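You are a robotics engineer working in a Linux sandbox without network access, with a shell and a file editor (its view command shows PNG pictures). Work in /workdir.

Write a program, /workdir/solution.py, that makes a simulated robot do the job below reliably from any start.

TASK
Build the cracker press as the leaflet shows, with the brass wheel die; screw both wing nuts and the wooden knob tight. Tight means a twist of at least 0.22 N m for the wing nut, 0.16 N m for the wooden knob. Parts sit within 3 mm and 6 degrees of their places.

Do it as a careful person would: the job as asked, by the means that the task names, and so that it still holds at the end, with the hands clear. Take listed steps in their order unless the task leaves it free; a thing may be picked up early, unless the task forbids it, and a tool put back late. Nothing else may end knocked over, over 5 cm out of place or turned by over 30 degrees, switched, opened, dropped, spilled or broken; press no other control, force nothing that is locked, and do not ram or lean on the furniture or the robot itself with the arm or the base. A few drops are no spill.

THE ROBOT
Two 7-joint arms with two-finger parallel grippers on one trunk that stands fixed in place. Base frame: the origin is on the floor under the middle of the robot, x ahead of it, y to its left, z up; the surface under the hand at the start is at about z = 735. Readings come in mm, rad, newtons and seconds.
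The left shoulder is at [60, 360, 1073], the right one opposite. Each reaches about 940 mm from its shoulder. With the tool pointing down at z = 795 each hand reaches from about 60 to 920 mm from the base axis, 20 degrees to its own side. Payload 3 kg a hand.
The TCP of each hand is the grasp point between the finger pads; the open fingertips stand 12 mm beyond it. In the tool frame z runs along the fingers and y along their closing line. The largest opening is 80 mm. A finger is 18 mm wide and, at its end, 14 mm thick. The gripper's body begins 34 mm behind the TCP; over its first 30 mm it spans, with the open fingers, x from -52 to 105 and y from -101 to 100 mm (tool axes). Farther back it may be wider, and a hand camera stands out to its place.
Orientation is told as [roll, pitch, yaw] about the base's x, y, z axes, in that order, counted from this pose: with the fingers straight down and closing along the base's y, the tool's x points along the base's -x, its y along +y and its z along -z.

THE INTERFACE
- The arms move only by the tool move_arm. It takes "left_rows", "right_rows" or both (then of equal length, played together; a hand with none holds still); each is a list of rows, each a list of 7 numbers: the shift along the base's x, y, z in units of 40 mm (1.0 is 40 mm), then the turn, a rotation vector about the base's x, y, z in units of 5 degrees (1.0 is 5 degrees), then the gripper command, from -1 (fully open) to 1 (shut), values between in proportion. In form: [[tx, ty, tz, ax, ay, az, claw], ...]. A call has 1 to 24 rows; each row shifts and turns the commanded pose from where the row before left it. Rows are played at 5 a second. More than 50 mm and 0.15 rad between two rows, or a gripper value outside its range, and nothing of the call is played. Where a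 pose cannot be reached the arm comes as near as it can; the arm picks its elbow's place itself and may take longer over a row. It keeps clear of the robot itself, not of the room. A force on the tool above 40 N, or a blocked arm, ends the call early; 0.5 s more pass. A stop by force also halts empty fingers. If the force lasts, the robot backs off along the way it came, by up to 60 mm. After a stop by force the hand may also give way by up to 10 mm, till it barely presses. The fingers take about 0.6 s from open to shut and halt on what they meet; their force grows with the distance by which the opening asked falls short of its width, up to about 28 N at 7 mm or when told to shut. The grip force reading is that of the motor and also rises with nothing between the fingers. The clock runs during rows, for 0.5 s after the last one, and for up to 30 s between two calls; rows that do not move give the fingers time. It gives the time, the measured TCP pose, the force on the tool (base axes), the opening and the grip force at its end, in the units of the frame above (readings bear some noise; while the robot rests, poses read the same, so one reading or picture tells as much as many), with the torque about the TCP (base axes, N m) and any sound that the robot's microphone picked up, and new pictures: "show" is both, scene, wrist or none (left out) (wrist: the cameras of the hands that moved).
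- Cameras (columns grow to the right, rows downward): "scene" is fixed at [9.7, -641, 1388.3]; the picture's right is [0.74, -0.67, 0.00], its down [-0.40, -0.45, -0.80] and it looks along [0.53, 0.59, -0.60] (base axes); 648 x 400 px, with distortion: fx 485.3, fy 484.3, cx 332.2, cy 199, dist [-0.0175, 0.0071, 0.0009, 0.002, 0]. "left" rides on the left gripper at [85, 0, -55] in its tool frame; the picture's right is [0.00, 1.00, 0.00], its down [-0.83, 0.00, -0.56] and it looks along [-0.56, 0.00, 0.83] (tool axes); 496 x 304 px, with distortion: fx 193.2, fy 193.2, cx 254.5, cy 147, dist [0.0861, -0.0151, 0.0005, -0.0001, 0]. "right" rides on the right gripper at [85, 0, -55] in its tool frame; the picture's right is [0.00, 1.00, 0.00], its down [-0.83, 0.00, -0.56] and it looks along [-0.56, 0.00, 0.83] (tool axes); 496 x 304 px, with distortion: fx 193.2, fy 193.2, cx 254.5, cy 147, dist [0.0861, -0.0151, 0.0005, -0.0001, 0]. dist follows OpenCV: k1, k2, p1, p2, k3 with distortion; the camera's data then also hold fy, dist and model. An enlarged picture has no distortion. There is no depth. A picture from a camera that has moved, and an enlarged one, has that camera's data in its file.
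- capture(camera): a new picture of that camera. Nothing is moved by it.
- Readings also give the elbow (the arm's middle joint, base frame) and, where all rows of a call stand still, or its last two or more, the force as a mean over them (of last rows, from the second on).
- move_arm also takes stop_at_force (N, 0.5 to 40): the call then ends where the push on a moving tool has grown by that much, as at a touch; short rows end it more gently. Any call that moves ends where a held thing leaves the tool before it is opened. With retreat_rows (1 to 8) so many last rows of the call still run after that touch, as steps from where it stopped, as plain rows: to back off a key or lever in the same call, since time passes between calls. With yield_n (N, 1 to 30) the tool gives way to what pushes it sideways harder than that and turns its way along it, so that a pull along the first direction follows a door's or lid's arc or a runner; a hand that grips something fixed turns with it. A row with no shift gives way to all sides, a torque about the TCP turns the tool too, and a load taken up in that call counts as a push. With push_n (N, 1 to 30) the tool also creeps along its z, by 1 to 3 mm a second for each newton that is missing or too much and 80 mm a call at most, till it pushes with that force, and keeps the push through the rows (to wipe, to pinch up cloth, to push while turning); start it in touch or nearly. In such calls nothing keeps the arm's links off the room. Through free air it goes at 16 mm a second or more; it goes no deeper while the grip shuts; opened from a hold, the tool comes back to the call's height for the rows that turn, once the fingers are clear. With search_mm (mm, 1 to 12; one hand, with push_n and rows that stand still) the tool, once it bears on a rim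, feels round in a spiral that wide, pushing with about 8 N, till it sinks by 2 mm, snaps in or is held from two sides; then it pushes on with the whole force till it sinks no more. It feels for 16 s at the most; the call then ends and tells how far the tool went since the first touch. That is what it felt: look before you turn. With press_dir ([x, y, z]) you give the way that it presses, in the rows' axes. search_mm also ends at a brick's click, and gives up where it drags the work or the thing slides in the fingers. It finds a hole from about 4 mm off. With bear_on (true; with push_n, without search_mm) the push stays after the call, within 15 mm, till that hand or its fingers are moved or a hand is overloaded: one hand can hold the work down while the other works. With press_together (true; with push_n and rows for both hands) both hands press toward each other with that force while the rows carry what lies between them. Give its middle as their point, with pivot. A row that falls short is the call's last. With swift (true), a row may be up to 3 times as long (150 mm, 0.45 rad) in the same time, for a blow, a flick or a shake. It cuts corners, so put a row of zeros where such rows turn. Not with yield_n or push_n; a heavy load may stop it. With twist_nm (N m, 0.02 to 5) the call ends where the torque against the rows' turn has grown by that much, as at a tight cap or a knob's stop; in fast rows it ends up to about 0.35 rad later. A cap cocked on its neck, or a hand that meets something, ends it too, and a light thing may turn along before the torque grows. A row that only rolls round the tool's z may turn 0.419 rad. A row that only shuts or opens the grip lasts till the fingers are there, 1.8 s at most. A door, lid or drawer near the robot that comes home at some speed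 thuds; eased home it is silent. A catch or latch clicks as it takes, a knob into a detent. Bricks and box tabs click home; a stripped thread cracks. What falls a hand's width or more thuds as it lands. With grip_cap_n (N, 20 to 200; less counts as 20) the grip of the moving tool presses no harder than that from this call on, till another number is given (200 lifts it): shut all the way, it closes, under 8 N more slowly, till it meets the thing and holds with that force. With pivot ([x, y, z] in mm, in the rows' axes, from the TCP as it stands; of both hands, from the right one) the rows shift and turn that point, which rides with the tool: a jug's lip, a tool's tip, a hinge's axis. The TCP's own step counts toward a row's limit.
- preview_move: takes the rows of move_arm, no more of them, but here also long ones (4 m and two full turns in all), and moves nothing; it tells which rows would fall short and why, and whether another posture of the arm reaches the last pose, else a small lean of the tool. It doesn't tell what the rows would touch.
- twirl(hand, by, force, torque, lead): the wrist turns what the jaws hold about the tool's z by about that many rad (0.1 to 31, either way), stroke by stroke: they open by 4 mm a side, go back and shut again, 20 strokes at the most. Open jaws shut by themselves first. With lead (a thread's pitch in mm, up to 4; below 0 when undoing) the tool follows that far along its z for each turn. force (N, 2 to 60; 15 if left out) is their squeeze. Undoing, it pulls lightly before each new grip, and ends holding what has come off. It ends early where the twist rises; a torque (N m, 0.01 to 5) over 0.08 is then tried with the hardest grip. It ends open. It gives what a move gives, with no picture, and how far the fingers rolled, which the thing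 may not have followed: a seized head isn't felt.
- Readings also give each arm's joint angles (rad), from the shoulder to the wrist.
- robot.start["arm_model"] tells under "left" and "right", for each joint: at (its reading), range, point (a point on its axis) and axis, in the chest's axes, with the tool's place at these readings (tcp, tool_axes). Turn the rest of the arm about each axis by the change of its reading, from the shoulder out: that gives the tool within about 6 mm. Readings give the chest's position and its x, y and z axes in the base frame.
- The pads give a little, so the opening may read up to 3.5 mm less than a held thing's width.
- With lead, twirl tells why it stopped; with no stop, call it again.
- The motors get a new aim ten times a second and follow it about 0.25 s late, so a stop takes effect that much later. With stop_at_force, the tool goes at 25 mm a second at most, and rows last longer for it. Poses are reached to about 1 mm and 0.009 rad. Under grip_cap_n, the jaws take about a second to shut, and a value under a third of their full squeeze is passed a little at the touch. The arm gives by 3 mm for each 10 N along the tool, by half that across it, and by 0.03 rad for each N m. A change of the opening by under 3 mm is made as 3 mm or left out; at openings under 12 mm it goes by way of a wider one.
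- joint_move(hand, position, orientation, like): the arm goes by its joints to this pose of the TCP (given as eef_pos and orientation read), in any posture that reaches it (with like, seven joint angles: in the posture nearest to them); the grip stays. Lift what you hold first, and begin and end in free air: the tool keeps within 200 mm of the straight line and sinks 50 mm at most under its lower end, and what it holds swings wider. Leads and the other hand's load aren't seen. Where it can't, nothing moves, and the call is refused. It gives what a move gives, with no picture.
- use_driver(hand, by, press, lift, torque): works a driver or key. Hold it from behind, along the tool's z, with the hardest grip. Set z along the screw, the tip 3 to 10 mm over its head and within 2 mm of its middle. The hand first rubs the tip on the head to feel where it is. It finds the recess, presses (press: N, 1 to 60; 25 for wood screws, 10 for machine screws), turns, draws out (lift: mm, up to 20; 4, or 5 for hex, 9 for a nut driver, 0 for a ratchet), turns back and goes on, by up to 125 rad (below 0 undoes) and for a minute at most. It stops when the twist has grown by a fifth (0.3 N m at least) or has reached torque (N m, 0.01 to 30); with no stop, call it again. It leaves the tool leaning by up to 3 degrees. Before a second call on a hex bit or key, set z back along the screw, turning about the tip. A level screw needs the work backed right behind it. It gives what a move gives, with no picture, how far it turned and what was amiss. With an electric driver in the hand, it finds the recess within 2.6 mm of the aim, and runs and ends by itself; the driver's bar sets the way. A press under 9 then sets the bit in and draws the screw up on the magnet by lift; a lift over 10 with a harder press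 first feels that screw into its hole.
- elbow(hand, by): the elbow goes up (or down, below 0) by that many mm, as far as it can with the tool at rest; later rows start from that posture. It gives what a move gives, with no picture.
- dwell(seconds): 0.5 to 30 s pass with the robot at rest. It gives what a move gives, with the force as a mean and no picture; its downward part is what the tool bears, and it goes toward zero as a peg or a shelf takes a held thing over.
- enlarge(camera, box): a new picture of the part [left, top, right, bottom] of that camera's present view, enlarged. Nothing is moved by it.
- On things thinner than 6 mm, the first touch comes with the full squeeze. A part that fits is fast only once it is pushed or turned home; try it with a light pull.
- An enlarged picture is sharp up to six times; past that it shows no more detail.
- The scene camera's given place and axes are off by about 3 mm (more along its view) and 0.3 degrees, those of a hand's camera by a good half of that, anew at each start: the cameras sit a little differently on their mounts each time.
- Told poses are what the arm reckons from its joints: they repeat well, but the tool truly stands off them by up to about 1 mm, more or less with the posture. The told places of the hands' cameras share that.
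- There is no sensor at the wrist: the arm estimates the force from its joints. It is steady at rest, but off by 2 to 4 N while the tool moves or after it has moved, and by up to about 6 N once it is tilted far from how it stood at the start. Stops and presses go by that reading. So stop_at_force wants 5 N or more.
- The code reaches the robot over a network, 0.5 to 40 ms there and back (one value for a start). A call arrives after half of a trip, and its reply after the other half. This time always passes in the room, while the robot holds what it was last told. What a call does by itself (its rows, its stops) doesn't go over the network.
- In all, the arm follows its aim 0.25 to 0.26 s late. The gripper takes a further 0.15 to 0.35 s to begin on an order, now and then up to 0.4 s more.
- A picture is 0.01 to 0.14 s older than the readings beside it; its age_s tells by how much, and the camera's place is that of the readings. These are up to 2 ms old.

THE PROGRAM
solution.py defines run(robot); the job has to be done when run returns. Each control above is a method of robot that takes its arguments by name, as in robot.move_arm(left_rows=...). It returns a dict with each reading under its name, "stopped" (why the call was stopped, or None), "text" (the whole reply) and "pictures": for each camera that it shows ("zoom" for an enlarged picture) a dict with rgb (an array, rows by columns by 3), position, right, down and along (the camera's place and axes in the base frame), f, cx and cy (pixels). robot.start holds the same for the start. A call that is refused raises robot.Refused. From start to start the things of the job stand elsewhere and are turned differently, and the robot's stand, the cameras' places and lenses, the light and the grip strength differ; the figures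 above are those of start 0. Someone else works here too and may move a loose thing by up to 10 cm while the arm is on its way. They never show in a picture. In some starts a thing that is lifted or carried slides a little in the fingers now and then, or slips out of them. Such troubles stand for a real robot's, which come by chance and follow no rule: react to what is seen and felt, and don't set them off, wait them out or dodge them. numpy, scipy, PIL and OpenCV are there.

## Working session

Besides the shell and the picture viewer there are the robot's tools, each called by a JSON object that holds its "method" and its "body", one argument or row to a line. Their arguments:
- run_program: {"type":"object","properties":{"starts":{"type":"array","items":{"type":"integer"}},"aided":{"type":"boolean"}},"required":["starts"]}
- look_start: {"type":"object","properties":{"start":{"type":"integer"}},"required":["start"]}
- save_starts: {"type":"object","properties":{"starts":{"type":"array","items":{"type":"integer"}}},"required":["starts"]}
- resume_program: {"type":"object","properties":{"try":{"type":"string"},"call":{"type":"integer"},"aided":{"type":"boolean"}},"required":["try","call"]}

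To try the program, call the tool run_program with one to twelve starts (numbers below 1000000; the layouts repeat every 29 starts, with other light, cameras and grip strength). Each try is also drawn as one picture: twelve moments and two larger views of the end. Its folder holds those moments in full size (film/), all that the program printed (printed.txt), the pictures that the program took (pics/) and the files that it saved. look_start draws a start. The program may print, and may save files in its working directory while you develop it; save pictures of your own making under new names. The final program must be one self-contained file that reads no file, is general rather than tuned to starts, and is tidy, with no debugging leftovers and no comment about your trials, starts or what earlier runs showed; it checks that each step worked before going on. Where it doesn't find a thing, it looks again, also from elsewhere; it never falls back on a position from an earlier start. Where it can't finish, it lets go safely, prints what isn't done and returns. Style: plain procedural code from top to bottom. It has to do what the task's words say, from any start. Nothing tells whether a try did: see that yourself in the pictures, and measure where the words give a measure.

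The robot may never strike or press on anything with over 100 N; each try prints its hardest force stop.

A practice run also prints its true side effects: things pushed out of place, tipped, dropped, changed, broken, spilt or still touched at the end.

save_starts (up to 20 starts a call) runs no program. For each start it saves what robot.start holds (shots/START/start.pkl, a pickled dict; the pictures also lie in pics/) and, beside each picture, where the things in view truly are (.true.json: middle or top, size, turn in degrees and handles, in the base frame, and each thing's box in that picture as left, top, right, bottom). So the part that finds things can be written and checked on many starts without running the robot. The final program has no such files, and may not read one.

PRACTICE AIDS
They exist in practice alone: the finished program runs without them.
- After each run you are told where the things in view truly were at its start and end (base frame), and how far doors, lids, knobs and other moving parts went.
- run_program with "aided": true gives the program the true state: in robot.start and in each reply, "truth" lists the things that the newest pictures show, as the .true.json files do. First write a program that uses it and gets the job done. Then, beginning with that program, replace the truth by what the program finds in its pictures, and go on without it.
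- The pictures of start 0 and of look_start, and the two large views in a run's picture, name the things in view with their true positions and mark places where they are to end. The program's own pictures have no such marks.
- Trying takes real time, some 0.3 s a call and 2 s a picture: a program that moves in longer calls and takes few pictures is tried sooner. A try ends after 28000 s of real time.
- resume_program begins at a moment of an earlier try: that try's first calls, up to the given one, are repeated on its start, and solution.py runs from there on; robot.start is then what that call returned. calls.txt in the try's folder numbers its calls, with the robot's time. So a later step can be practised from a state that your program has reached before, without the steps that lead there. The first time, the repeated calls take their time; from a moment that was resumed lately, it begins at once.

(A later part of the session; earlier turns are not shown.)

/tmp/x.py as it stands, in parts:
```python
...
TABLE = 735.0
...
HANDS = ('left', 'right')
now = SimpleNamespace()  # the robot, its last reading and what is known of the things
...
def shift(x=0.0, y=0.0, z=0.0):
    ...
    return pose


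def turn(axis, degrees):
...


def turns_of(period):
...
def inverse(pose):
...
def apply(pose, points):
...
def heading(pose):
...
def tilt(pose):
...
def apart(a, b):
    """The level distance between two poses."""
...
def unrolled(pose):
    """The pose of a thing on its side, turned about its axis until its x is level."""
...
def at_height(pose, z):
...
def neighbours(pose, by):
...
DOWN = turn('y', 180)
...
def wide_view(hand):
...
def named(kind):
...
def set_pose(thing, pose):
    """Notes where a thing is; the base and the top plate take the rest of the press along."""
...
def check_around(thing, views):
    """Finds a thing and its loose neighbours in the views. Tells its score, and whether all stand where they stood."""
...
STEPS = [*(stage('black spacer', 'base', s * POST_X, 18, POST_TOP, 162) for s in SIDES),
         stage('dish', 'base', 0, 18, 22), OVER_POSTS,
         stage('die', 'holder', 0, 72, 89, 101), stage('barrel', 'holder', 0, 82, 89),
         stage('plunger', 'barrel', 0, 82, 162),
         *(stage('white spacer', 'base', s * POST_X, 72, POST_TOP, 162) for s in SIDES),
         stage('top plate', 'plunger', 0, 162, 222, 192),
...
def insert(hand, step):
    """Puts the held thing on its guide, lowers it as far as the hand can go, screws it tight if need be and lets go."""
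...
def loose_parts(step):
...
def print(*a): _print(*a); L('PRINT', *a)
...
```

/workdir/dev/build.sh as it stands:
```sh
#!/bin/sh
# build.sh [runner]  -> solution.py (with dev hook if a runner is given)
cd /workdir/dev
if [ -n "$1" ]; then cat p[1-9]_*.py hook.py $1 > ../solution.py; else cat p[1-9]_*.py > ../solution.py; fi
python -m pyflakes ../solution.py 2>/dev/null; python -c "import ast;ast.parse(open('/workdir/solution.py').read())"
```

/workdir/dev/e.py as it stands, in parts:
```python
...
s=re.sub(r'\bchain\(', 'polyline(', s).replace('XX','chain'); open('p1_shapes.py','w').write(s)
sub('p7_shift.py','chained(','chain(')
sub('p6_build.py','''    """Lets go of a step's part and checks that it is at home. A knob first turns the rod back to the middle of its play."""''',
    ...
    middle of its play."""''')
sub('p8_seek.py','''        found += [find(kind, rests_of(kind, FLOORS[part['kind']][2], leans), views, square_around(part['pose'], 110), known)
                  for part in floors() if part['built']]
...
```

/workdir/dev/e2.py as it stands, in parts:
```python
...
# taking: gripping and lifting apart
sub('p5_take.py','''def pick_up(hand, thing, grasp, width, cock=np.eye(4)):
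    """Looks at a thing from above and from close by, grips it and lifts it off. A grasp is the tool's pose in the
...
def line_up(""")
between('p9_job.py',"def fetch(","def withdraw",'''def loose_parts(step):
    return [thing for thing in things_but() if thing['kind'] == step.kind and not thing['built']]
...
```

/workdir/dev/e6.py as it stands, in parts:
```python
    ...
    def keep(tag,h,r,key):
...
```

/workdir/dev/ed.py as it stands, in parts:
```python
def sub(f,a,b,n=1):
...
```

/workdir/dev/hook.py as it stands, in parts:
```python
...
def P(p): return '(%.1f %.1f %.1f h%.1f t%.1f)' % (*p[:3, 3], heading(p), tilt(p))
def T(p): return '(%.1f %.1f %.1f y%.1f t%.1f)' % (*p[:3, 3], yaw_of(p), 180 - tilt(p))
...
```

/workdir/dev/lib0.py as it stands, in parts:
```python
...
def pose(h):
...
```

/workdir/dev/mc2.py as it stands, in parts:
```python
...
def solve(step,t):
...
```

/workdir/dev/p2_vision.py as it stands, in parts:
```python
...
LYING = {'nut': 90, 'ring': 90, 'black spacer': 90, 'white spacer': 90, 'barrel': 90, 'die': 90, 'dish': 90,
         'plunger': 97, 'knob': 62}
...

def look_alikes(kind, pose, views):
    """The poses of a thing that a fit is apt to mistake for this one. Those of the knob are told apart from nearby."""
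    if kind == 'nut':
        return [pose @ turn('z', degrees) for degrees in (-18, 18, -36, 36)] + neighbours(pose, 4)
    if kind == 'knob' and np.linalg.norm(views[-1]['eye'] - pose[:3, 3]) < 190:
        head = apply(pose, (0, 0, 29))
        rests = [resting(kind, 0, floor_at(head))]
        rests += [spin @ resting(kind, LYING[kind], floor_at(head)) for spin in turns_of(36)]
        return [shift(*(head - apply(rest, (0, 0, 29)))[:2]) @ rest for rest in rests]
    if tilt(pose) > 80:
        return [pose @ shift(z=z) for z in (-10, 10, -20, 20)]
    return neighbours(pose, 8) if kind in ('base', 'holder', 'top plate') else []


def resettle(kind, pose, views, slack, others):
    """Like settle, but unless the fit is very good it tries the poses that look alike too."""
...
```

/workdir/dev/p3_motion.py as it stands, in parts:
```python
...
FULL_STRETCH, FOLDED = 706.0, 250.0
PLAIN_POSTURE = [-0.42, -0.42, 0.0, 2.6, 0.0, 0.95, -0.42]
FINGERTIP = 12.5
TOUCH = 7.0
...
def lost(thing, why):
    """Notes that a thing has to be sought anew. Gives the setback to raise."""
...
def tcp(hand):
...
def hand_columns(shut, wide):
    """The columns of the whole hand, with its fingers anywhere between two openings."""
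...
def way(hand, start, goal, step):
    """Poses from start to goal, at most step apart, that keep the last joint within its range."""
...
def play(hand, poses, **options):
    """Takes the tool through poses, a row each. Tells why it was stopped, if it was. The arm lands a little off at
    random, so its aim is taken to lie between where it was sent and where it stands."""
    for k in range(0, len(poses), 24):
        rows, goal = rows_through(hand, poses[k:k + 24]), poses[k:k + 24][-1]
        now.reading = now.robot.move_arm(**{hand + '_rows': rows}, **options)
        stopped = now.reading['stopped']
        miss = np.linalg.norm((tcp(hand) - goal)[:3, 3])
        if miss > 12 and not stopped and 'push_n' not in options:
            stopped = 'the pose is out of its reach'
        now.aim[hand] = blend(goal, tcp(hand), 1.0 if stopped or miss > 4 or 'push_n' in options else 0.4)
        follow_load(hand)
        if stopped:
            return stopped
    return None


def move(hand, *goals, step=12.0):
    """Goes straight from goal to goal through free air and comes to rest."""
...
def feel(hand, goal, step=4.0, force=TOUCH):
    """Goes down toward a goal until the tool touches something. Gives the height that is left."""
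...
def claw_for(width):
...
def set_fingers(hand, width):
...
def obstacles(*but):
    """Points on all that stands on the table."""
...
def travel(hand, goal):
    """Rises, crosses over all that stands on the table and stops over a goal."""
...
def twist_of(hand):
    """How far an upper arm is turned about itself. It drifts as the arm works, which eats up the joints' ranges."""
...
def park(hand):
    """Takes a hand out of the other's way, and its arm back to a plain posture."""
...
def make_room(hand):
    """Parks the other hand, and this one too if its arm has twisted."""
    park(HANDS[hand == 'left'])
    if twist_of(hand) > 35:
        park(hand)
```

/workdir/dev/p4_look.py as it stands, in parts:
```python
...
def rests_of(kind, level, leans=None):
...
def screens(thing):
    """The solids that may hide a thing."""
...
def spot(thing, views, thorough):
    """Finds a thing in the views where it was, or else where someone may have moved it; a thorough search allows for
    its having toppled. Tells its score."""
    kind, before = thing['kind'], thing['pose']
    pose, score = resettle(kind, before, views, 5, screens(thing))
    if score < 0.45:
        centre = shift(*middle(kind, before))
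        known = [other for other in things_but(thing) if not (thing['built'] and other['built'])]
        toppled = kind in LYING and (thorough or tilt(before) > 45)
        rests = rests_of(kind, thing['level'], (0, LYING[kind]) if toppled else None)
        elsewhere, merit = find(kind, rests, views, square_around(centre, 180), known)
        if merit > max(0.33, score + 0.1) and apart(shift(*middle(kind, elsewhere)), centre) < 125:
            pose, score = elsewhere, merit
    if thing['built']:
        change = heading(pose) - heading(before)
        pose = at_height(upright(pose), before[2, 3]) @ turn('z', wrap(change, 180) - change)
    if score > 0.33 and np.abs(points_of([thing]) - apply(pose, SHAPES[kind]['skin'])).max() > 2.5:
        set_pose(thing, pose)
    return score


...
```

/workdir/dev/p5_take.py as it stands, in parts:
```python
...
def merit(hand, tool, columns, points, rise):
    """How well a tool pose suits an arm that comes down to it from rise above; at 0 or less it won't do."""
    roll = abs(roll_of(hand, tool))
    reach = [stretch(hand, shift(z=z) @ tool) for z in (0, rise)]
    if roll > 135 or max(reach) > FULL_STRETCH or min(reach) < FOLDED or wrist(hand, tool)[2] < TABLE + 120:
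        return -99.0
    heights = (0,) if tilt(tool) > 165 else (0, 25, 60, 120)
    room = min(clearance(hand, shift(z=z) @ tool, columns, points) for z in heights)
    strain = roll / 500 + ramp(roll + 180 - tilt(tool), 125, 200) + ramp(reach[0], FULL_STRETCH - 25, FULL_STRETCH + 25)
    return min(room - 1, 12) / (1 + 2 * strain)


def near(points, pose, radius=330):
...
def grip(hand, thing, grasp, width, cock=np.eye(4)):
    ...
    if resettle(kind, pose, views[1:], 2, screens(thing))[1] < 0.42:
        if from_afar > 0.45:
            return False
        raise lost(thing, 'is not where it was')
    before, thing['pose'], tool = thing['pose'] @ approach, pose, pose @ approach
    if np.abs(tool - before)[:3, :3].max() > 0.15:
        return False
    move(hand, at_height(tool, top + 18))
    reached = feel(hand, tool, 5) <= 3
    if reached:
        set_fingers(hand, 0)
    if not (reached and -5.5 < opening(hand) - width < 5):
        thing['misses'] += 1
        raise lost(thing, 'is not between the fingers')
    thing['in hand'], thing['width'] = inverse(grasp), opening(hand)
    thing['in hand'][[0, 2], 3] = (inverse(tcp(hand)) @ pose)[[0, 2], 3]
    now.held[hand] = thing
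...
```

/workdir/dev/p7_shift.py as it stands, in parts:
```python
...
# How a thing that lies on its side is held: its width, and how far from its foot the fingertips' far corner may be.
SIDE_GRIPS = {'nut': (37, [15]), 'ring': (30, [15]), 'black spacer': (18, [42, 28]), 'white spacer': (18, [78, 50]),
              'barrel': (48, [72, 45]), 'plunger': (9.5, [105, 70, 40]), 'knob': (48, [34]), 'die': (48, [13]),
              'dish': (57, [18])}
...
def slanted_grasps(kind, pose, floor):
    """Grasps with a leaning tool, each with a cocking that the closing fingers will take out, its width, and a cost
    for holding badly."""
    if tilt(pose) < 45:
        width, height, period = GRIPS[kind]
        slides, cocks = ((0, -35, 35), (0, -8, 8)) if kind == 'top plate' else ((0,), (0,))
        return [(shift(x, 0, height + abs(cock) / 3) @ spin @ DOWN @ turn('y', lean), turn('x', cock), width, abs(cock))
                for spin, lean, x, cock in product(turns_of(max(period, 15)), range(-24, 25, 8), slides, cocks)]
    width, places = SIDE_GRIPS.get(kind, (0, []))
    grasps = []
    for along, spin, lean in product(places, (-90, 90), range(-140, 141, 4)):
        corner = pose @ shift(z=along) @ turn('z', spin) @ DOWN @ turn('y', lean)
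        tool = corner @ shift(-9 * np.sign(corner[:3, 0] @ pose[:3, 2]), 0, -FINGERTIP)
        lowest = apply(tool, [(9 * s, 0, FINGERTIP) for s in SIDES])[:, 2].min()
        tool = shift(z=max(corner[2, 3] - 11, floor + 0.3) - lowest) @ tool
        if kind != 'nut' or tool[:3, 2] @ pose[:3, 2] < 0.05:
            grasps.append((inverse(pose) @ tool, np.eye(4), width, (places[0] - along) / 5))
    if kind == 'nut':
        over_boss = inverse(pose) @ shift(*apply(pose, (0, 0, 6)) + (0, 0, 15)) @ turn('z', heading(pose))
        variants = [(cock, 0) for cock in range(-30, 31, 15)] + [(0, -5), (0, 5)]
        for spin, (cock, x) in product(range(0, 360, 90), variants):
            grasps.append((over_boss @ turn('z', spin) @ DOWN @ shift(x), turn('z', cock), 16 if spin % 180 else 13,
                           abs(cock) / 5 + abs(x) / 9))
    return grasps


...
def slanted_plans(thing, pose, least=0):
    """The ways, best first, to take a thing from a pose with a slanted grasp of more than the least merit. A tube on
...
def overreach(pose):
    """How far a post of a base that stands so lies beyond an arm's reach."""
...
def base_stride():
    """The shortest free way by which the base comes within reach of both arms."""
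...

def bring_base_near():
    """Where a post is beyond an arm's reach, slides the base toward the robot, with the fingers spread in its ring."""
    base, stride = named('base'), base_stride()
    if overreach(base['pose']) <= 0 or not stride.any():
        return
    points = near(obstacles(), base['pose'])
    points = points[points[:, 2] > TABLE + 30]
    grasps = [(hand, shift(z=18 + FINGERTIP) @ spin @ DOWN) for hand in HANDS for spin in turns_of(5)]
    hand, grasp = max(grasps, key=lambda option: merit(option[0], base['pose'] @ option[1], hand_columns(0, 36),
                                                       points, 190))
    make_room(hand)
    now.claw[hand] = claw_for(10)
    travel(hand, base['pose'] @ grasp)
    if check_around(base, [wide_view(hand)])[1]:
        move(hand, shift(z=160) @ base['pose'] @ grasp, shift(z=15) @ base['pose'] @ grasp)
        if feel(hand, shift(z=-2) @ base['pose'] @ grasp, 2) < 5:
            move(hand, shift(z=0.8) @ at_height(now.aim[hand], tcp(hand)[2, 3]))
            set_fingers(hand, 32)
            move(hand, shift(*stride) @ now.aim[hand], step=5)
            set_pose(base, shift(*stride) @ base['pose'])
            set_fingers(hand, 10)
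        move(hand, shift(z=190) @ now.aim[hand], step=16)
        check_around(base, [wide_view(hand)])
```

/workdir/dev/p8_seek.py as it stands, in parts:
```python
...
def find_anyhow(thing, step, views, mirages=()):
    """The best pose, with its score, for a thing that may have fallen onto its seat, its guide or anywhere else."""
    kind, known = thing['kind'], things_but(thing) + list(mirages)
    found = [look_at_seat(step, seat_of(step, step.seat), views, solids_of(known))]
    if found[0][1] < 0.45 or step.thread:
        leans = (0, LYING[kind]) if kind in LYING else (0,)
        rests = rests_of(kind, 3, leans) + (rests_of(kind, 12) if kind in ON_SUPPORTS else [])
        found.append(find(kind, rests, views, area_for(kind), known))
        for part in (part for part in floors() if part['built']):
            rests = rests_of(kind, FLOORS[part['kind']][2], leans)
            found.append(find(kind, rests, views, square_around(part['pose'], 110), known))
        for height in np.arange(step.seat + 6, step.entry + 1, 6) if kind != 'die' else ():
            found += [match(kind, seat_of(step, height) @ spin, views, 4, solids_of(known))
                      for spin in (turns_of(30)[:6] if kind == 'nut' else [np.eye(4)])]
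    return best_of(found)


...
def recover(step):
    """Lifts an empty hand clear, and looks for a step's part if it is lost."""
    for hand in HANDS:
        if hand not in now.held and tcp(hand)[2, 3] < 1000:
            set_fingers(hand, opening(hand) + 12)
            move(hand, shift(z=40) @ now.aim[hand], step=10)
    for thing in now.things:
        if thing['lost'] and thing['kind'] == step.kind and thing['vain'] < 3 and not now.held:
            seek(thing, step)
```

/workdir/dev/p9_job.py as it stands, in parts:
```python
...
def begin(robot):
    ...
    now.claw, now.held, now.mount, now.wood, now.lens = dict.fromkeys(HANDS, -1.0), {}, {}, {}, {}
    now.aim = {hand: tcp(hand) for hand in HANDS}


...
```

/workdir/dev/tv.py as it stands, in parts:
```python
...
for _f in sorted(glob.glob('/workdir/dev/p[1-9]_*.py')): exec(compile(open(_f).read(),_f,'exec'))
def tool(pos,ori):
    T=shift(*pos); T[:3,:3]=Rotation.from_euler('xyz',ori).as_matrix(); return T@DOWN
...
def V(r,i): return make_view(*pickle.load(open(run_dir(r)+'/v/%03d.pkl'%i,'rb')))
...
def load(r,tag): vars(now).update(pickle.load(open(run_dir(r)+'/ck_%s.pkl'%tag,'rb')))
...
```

```bash
cd /workdir/dev; sed -n 12,22p p2_vision.py; python3 - <<'E'
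from ed import *
import inspect; print(inspect.getsource(sub))
sub('p2_vision.py',"""    if kind == 'nut':
        return [pose @ turn('z', degrees) for degrees in (-18, 18, -36, 36)] + neighbours(pose, 4)
""","""    if kind == 'nut':
        edge = unrolled(pose) @ shift(0, -8.3, 12)
        tipped = [edge @ turn('x', lean - tilt(pose)) @ shift(0, 8.3, -12) for lean in leans_of(kind)
                  if 20 < abs(lean - tilt(pose)) < 45]
        return [pose @ turn('z', degrees) for degrees in (-18, 18, -36, 36)] + neighbours(pose, 4) + tipped
""")
sub('p2_vision.py',"""def look_alikes(kind, pose, views):""",'''def leans_of(kind):
    """The angles at which a kind of thing may come to rest; a nut may also lie on the tips of its wings."""
    return (0, 90, 125) if kind == 'nut' else (0, LYING[kind]) if kind in LYING else (0,)


def look_alikes(kind, pose, views):''')
sub('p4_look.py',"""        toppled = kind in LYING and (thorough or tilt(before) > 45)
        rests = rests_of(kind, thing['level'], (0, LYING[kind]) if toppled else None)
""","""        rests = rests_of(kind, thing['level'], leans_of(kind) if thorough or tilt(before) > 45 else None)
""")
sub('p8_seek.py',"""        leans = (0, LYING[kind]) if kind in LYING else (0,)
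        rests = rests_of(kind, 3, leans) +""","""        rests = rests_of(kind, 3, leans_of(kind)) +""")
sub('p8_seek.py',"FLOORS[part['kind']][2], leans)","FLOORS[part['kind']][2], leans_of(kind))")
sub('p7_shift.py',"tool[:3, 2] @ pose[:3, 2] < 0.05","tool[:2, 2] @ pose[:2, 2] < 0.05")
sub('p7_shift.py',"    if kind == 'nut':\n        over_boss","    if kind == 'nut' and tilt(pose) < 110:\n        over_boss")
sub('p7_shift.py',"'nut': (37, [15])","'nut': (37, [16])")
sub('p5_take.py',"reached = feel(hand, tool, 5) <= 3","reached = feel(hand, shift(z=-0.5) @ tool, 5) <= 3.5")
sub('p7_shift.py',"move(hand, shift(z=0.8) @ at_height","move(hand, shift(z=1.5) @ at_height")
E
cat > t3.py <<'E'
from mc2 import *
for r,ck,vs,p0,wide in (('037_start68',10,(174,175),shift(451.6,-237.9,749.2)@turn('z',-75.7)@turn('x',90),(176,177,178)),('037_start69',10,(148,149),shift(757.1,-312.1,749.2)@turn('z',-159)@turn('x',90),(139,140,141)),('037_start62',10,(133,134),shift(685.2,-79.6,743.2)@turn('z',-101.8)@turn('x',90),(127,128,129))):
    load(r,ck); now.held={}; t=loose_parts(STEPS[11])[0]; t['pose']=p0
    for v in ([vs[0]],[vs[1]],vs):
        p,s=resettle('nut',p0,[V(r,i) for i in v],4,screens(t)); print(r,v,P(p),round(s,2))
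    t['pose']=p; keep=p
    c=time.process_time(); t['lost']=True; p,s=find_anyhow(t,STEPS[11],[V(r,i) for i in wide]); print('  anyhow',P(p),round(s,2),time.process_time()-c); t['lost']=False
    for pl in slanted_plans(t,keep)[:3]: print('  ',pl.hand,T(pl.grasp),T(keep@pl.grasp),pl.width,pl.stands_up,round(pl.rank,1))
    print(solve(STEPS[11],t))
E
python3 t3.py
```

```text
# What other things may rest on: half its length, half its width, and the height of its top when it is in its place.
FLOORS = {'left tray': (125, 140, 6), 'right tray': (125, 140, 6), 'base': (85, 55, 18), 'holder': (70, 29, 72),
          'top plate': (70, 26, 174)}
ON_SUPPORTS = ('die', 'spare die', 'holder', 'top plate')
# By how much a thing is tipped when it lies on its side.
LYING = {'nut': 90, 'ring': 90, 'black spacer': 90, 'white spacer': 90, 'barrel': 90, 'die': 90, 'dish': 90,
         'plunger': 97, 'knob': 62}


def make_view(picture, camera, screen, wood):
    """A picture without distortion or colour cast (wood is the table's colour in it), with its gradients, its camera
def sub(f,a,b,n=1):
    s=open(f).read(); assert s.count(a)>=1,(f,a); assert n==0 or s.count(a)==n,(f,a,s.count(a)); open(f,'w').write(s.replace(a,b))

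037_start68 [174] (449.8 -237.2 754.7 h-74.2 t125.0) 0.59
037_start68 [175] (449.6 -236.6 754.6 h-74.5 t125.0) 0.62
037_start68 (174, 175) (449.6 -236.6 754.6 h-73.6 t125.0) 0.58
  anyhow (449.8 -237.6 754.6 h-75.4 t125.0) 0.47 4.824293016
   right (0.0 1.9 3.9 y90.0 t124.0) (445.4 -237.8 754.0 y16.4 t1.0) 37 False 32.9
   right (0.0 1.9 3.9 y-90.0 t124.0) (445.4 -237.8 754.0 y-163.6 t1.0) 37 False 33.1
   right (0.0 2.9 4.3 y90.0 t120.0) (444.6 -238.1 754.5 y16.4 t5.0) 37 False 33.2
(True, [102, 22])
037_start69 [148] (755.8 -310.4 754.7 h-159.0 t125.0) 0.61
037_start69 [149] (756.1 -310.8 755.3 h-159.6 t125.0) 0.75
037_start69 (148, 149) (756.2 -310.9 755.1 h-159.4 t125.0) 0.67
  anyhow (756.1 -311.5 754.8 h-157.6 t125.0) 0.44 5.109780508
(True, ['shove [-25.  66.] lean0 1s', 100, 22])
037_start62 [133] (684.3 -80.1 743.2 h-103.9 t89.6) 0.49
037_start62 [134] (686.4 -79.2 743.5 h-101.8 t90.0) 0.78
037_start62 (133, 134) (686.1 -79.2 743.6 h-101.7 t90.2) 0.55
  anyhow (684.5 -81.0 743.2 h-102.4 t90.0) 0.38 15.520798626999998
   right (0.0 7.0 13.4 y90.0 t64.0) (672.9 -76.4 750.5 y-11.7 t26.2) 37 True 11.4
   left (0.0 7.0 13.4 y90.0 t64.0) (672.9 -76.4 750.5 y-11.7 t26.2) 37 True 12.0
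   right (0.0 6.8 12.4 y90.0 t68.0) (674.0 -76.6 750.3 y-11.7 t22.2) 37 True 12.6
(True, [14])
```

```bash
cd /workdir/dev; python3 - <<'E'
from ed import *
sub('p7_shift.py',"""    width, places = SIDE_GRIPS.get(kind, (0, []))
    grasps = []
""","""    width, places = SIDE_GRIPS.get(kind, (0, []))
    if kind == 'nut' and tilt(pose) > 110:
        wings = inverse(pose) @ shift(*apply(pose, (0, 0, 14))[:2], floor + 0.3) @ turn('z', heading(pose))
        return [(wings @ shift(z=abs(lean) / 6) @ turn('z', spin) @ DOWN @ turn('y', lean) @ shift(z=-FINGERTIP),
                 np.eye(4), width, 0) for spin, lean in product((-90, 90), range(-16, 17, 8))]
    grasps = []
""")
sub('p7_shift.py',"tool[:2, 2] @ pose[:2, 2] < 0.05","tool[:3, 2] @ pose[:3, 2] < 0.05")
sub('p7_shift.py',"    if kind == 'nut' and tilt(pose) < 110:\n        over_boss","    if kind == 'nut':\n        over_boss")
# poses that an arm failed to reach twice are not planned again
sub('p3_motion.py',"""            stopped = 'the pose is out of its reach'
""","""            stopped = 'the pose is out of its reach'
            now.unreached[hand].append(poses[-1])
""")
sub('p5_take.py',"""        return -99.0
    heights""","""        return -99.0
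    if sum(apart(tool, pose) < 90 and np.abs(tool - pose)[:3, :3].max() < 0.4 for pose in now.unreached[hand]) > 1:
        return -99.0
    heights""")
sub('p5_take.py','''from rise above; at 0 or less it won't do."""''','''from rise above; at 0 or less it won't do. Nor will
    one like those that the arm has twice failed to reach."""''')
sub('p9_job.py',"""    now.aim = {hand: tcp(hand) for hand in HANDS}
""","""    now.aim, now.unreached = {hand: tcp(hand) for hand in HANDS}, {hand: [] for hand in HANDS}
""")
sub('p8_seek.py','''"""Lifts an empty hand clear, and looks for a step's part if it is lost."""''','''"""Lifts an empty hand clear, untwists the arms, and looks for a step's part if it is lost."""''')
sub('p8_seek.py',"""            move(hand, shift(z=40) @ now.aim[hand], step=10)
    for thing""","""            move(hand, shift(z=40) @ now.aim[hand], step=10)
        if twist_of(hand) > TWISTED:
            park(hand)
    for thing""")
sub('p3_motion.py',"twist_of(hand) > 35","twist_of(hand) > TWISTED")
sub('p3_motion.py',"PLAIN_POSTURE = [-0.42, -0.42, 0.0, 2.6, 0.0, 0.95, -0.42]\n","PLAIN_POSTURE = [-0.42, -0.42, 0.0, 2.6, 0.0, 0.95, -0.42]  # the joints of a parked arm\nTWISTED = 35.0\n")
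sub('tv.py',"def tool(pos,ori):","now.unreached={h:[] for h in HANDS}\ndef tool(pos,ori):")
E
python3 t3.py; sed -n '/^def travel/,$p' p3_motion.py
```

```text
037_start68 [174] (449.8 -237.2 754.7 h-74.2 t125.0) 0.59
037_start68 [175] (449.6 -236.6 754.6 h-74.5 t125.0) 0.62
037_start68 (174, 175) (449.6 -236.6 754.6 h-73.6 t125.0) 0.58
  anyhow (449.8 -237.6 754.6 h-75.4 t125.0) 0.47 4.625656386999999
   right (-0.0 5.9 9.9 y90.0 t125.0) (438.6 -239.8 753.8 y16.4 t0.0) 37 False 32.9
   right (-0.0 5.9 9.9 y-90.0 t125.0) (438.6 -239.8 753.8 y-163.6 t0.0) 37 False 33.0
   right (-0.0 7.9 10.6 y90.0 t117.0) (436.9 -240.3 755.0 y16.4 t8.0) 37 False 33.5
(True, [101, 22])
037_start69 [148] (755.8 -310.4 754.7 h-159.0 t125.0) 0.61
037_start69 [149] (756.1 -310.8 755.3 h-159.6 t125.0) 0.75
037_start69 (148, 149) (756.2 -310.9 755.1 h-159.4 t125.0) 0.67
  anyhow (756.1 -311.5 754.8 h-157.6 t125.0) 0.44 5.271524582
(True, ['shove [-25.  66.] lean0 0s', 101, 24])
037_start62 [133] (684.3 -80.1 743.2 h-103.9 t89.6) 0.49
037_start62 [134] (686.4 -79.2 743.5 h-101.8 t90.0) 0.78
037_start62 (133, 134) (686.1 -79.2 743.6 h-101.7 t90.2) 0.55
  anyhow (684.5 -81.0 743.2 h-102.4 t90.0) 0.38 14.231162024
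   right (0.0 7.0 13.4 y90.0 t64.0) (672.9 -76.4 750.5 y-11.7 t26.2) 37 True 11.4
   left (0.0 7.0 13.4 y90.0 t64.0) (672.9 -76.4 750.5 y-11.7 t26.2) 37 True 12.0
   right (0.0 6.8 12.4 y90.0 t68.0) (674.0 -76.6 750.3 y-11.7 t22.2) 37 True 12.6
(True, [14])
def travel(hand, goal):
    """Rises, crosses over all that stands on the table and stops over a goal."""
    body = corners_of(hand_columns(0, 80))
    if hand in now.held:
        body = np.vstack([body, apply(now.held[hand]['in hand'], SHAPES[now.held[hand]['kind']]['skin'])])
    tall = obstacles()
    tall = tall[tall[:, 2] > TABLE + 150]
    skyline = np.full((130, 160), TABLE + 150, np.float32)
    np.maximum.at(skyline, tuple((tall[:, :2] / 10 + (0, 80)).astype(int).T), tall[:, 2])
    skyline = cv2.dilate(skyline, np.ones((7, 7), np.uint8))
    start = now.aim[hand]
    poses = [start] + way(hand, start, goal, 40)
    needed = []
    for pose in poses:
        points = np.vstack([apply(pose, body), forearm(hand, pose) - (0, 0, FOREARM_RADIUS)])
        under = skyline[tuple(np.clip(points[:, :2] / 10 + (0, 80), 0, (129, 159)).astype(int).T)]
        needed.append(pose[2, 3] + (under + 16 - points[:, 2]).max())
    needed[0], needed[-1] = max(needed[0], start[2, 3]), max(needed[-1], goal[2, 3])
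    order = np.arange(len(poses))
    heights = (np.array(needed) - 22 * np.maximum(np.abs(order - order[:, None]) - 1, 0)).max(1)
    poses = [within_reach(hand, at_height(pose, z)) for pose, z in zip(poses, heights)]
    stopped = play(hand, way(hand, start, poses[0], 25) + poses[1:] + poses[-1:])
    if stopped:
        raise Setback(f'the {hand} hand was stopped: {stopped}')


def twist_of(hand):
    """How far an upper arm is turned about itself. It drifts as the arm works, which eats up the joints' ranges."""
    return abs(np.degrees(now.reading[hand + '_joint angles'][2]))


def park(hand):
    """Takes a hand out of the other's way, and its arm back to a plain posture."""
    side = np.sign(SHOULDERS[hand][1])
    goal = shift(420, side * 520, 1030) @ DOWN
    if np.linalg.norm((tcp(hand) - goal)[:3, 3]) > 30:
        travel(hand, goal)
    if twist_of(hand) > 15:
        now.reading = now.robot.joint_move(hand=hand, position=goal[:3, 3].tolist(), orientation=[0, 0, 0],
                                           like=PLAIN_POSTURE)
        now.aim[hand] = tcp(hand)
        follow_load(hand)


def make_room(hand):
    """Parks the other hand, and this one too if its arm has twisted."""
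    park(HANDS[hand == 'left'])
    if twist_of(hand) > TWISTED:
        park(hand)
```

```bash
cd /workdir/dev; python3 - <<'E'
from ed import *
sub('p3_motion.py',"""        now.reading = now.robot.joint_move(hand=hand, position=goal[:3, 3].tolist(), orientation=[0, 0, 0],
                                           like=PLAIN_POSTURE)
""","""        with suppress(now.robot.Refused):
            now.reading = now.robot.joint_move(hand=hand, position=goal[:3, 3].tolist(), orientation=[0, 0, 0],
                                               like=PLAIN_POSTURE)
""")
s=open('p7_shift.py').read(); a=s.index('def bring_base_near():')
s=s[:a]+'''def slide_base(stride):
    """Slides the base over the table, with the fingers spread in its ring."""
    base = named('base')
    points = near(obstacles(), base['pose'])
    points = points[points[:, 2] > TABLE + 30]
    grasps = [(hand, shift(z=18 + FINGERTIP) @ spin @ DOWN) for hand in HANDS for spin in turns_of(5)]
    hand, grasp = max(grasps, key=lambda option: merit(option[0], base['pose'] @ option[1], hand_columns(0, 36),
                                                       points, 190))
    make_room(hand)
    now.claw[hand] = claw_for(10)
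    travel(hand, base['pose'] @ grasp)
    if check_around(base, [wide_view(hand)])[1]:
        move(hand, shift(z=160) @ base['pose'] @ grasp, shift(z=15) @ base['pose'] @ grasp)
        if feel(hand, shift(z=-2) @ base['pose'] @ grasp, 2) < 5:
            start = at_height(now.aim[hand], tcp(hand)[2, 3] + 1.5)
            move(hand, start)
            set_fingers(hand, 32)
            play(hand, way(hand, start, shift(*stride) @ start, 5) + [shift(*stride) @ start])
            set_fingers(hand, 10)
            set_pose(base, shift(*(tcp(hand) - start)[:2, 3]) @ base['pose'])
        move(hand, shift(z=190) @ now.aim[hand], step=16)
        check_around(base, [wide_view(hand)])


def bring_base_near():
    """Where a post is beyond an arm's reach, slides the base toward the robot."""
    for _ in range(3):
        if overreach(named('base')['pose']) > 0 and (stride := base_stride()).any():
            slide_base(stride)
'''
open('p7_shift.py','w').write(s)
E
cd ../runs; for f in 033_start31 034_start33 034_start44 037_start60 037_start62 037_start69; do python3 - $f <<'E'
import sys; sys.path.insert(0,'/workdir/dev')
from tv import *
r=sys.argv[1]; load(r,'stock'); a=named('base')['pose']; o=overreach(a); s=base_stride(); load(r,'base'); b=named('base')['pose']; print(r,P(a),round(o),s,P(b),round(overreach(b),1),base_stride())
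E
done
```

```text
033_start31 (700.9 -72.5 735.0 h168.2 t0.0) 60 [-55  35] (652.4 -39.8 735.0 h171.3 t0.0) 0.7 [-5  5]
034_start33 (648.0 78.6 735.2 h169.3 t0.0) 7 [-10 -10] (640.5 69.9 735.2 h169.6 t0.0) -3.3 [ 0 -5]
034_start44 (737.1 -5.3 735.2 h84.6 t0.0) 31 [-45   0] (696.9 -7.1 735.2 h86.2 t0.0) -3.5 [0 0]
037_start60 (700.2 -71.5 735.1 h168.1 t0.0) 59 [-50  40] (654.6 -37.1 735.1 h166.0 t0.0) 3.0 [-5  5]
037_start62 (648.8 78.9 735.0 h169.6 t0.0) 9 [-10 -10] (641.2 71.1 735.0 h168.9 t0.0) -2.6 [ 0 -5]
037_start69 (729.8 0.4 735.2 h20.7 t0.0) 51 [-55 -15] (679.5 -8.2 735.2 h20.7 t0.0) 2.8 [-5 -5]
```

```bash
cd /workdir/dev; python3 - <<'E'
from ed import *
sub('p7_shift.py',"""    for _ in range(3):
        if overreach(named('base')['pose']) > 0 and""","""    for tolerance in (0, 6, 6):
        if overreach(named('base')['pose']) > tolerance and""")
E
cat reg.py | head -20; ./build.sh r1.py; python3 -c "
import ast;ast.parse(open('/workdir/solution.py').read())"; timeout 200 python3 mc3.py 5 8 nut | tail -9; cp p*.py bak/
```

```text
# offline regression of take_stock on logged surveys: reg.py half
from tv import *
import os,sys,tv
seen=set(); n=0
for d in sorted(glob.glob('/workdir/runs/0[23]*'),reverse=True):
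    s=int(d.split('start')[1].split('_')[0])
    if s in seen or not os.path.exists(d+'/ck_stock.pkl') and s!=44 or not os.path.exists(d+'/v/010.pkl'): continue
    seen.add(s); n+=1
    if n%2!=int(sys.argv[1]): continue
    r=os.path.basename(d); load(r,'stock' if s!=44 else 'fail'); old=now.things; raw=[]
    ids=[2,4,5,6,7,8,9,10] if len(glob.glob(d+'/v/*.pkl'))and pickle.load(open(d+'/v/001.pkl','rb'))[2]==[] else [3,6,7,8,9,10,11,12]
    raw=[pickle.load(open(d+'/v/%03d.pkl'%i,'rb')) for i in ids]
    wood=[wood_in(make_view(*raw[k][:3],WOOD)) for k in (0,1)]
    views=[make_view(*x[:3],wood[k%2]) for k,x in enumerate(raw)]
    more=[]; tv.survey=lambda p: (more.append(1),views)[1]
    scores=[]; _f=tv.find
    def ff(kind,*a):
        p,sc=_f(kind,*a); scores.append((kind,sc)); return p,sc
    tv.find=ff; now.things=[]; t=time.process_time()
    try: take_stock()
0 3 nut (686.6 76.3 735.0 h-56.1 t0.0) rel [29. 92.] u 1.0 True [0]
1 1 nut (403.3 -109.8 735.0 h113.9 t0.0) rel [-112.   37.] u 1.9 True ['shove [ -22. -133.] lean15 6s']
2 1 nut (615.3 -83.5 743.3 h-4.0 t90.0) rel [ 76. -65.] u 0.8 True ['shove [-23. -66.] lean42 5s', 18]
3 3 nut (679.9 -301.8 749.3 h163.7 t90.0) rel [   1. -285.] u 0.0 True [20]
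4 0 nut (547.7 -186.3 743.3 h-105.6 t90.0) rel [ -34. -110.] u 0.3 True [90, 18]
5 3 nut (783.4 -230.3 743.3 h89.8 t90.0) rel [ 108. -219.] u 0.3 True [90, 20]
6 12 nut (651.8 -159.3 741.0 h87.2 t0.0) rel [-74. 184.] u 0.1 True []
7 14 nut (516.2 -286.8 741.0 h-113.7 t0.0) rel [103. 284.] u 0.1 True []
('nut', np.False_) 4/4; ('nut', np.True_) 4/4; 
```

```bash
cd /workdir && ls dev && wc -l solution.py dev/p*.py && tail -30 solution.py
```

```text
ba.py
bad.py
bad1.pkl
bad12.pkl
bad13.pkl
bad2.pkl
bak
build.sh
ctx.sh
dbg1.py
drops.py
e.py
e1.py
e2.py
e3.py
e4.py
e5.py
e6.py
e7.py
ed.py
hook.py
ik.py
io0.py
lg.sh
lib0.py
list.py
list.txt
m.png
m2.png
mc.py
mc2.py
mc3.py
mont.py
mont0.png
mont12.png
mont18.png
mont6.png
o0.txt
o1.txt
o2.txt
p1_shapes.py
p2_vision.py
p3_motion.py
p4_look.py
p5_take.py
p6_build.py
p7_shift.py
p8_seek.py
p9_job.py
pl0.txt
pl1.txt
plan.py
r1.py
r2.py
r3.py
r4.py
reg.py
sc.py
stock
stock.py
t.py
t2.py
t3.py
top.py
tv.py
tv2.py
why.py
wing.py
wing2.py
wing3.py
worse1.pkl
worse2.pkl
  1915 solution.py
   271 dev/p1_shapes.py
   343 dev/p2_vision.py
   247 dev/p3_motion.py
   164 dev/p4_look.py
   101 dev/p5_take.py
   255 dev/p6_build.py
   306 dev/p7_shift.py
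    66 dev/p8_seek.py
    81 dev/p9_job.py
    26 dev/plan.py
  3775 total
    f = globals()[name]
    def g(*a, **k):
        t = time.process_time(); r = f(*a, **k); L(name, *[x for x in a if isinstance(x, str)], '->', show(r), 'cpu %.1f' % (time.process_time() - t)); return r
    globals()[name] = g
def checkpoint(tag):
    state = {k: v for k, v in vars(now).items() if k not in ('robot', 'reading')}
    pickle.dump(state, open('ck_%s.pkl' % tag, 'wb')); pickle.dump(DEV.fits, open('fits.pkl', 'wb'))
    L('==== checkpoint', tag, 'real %.0f' % (time.time() - DEV.t0))
def restore(robot, path):
    begin(Proxy(robot)); vars(now).update(pickle.load(open(path, 'rb'))); now.aim = {hand: tcp(hand) for hand in HANDS}
traced('plan_shift', lambda r: r and (r.hand, T(r.grasp), r.width, r.stands_up))
traced('plan_shove', lambda r: r and (r[0], T(r[1]), r[2][:2]))
traced('plan_put', lambda r: (round(r[0], 1), r[1] is not None and P(r[1])))
traced('find_anyhow', lambda r: (r[0] is not None and P(r[0]), r[1]))
traced('look_at_seat', lambda r: (P(r[0]), round(r[1], 2)))
_print = print
def print(*a): _print(*a); L('PRINT', *a)
def steps_from(first):
    try:
        if first < 0:
            take_stock(); checkpoint('stock'); bring_base_near(); checkpoint('base')
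        for k, step in list(enumerate(STEPS))[max(first,0):]:
            if not install(step):
                print('NOT DONE', k); checkpoint('fail'); break
            checkpoint(k)
        withdraw(step)
    except Exception:
        traceback.print_exc(file=sys.stdout); checkpoint('fail')
def run(robot):
    begin(Proxy(robot)); steps_from(-1)
```

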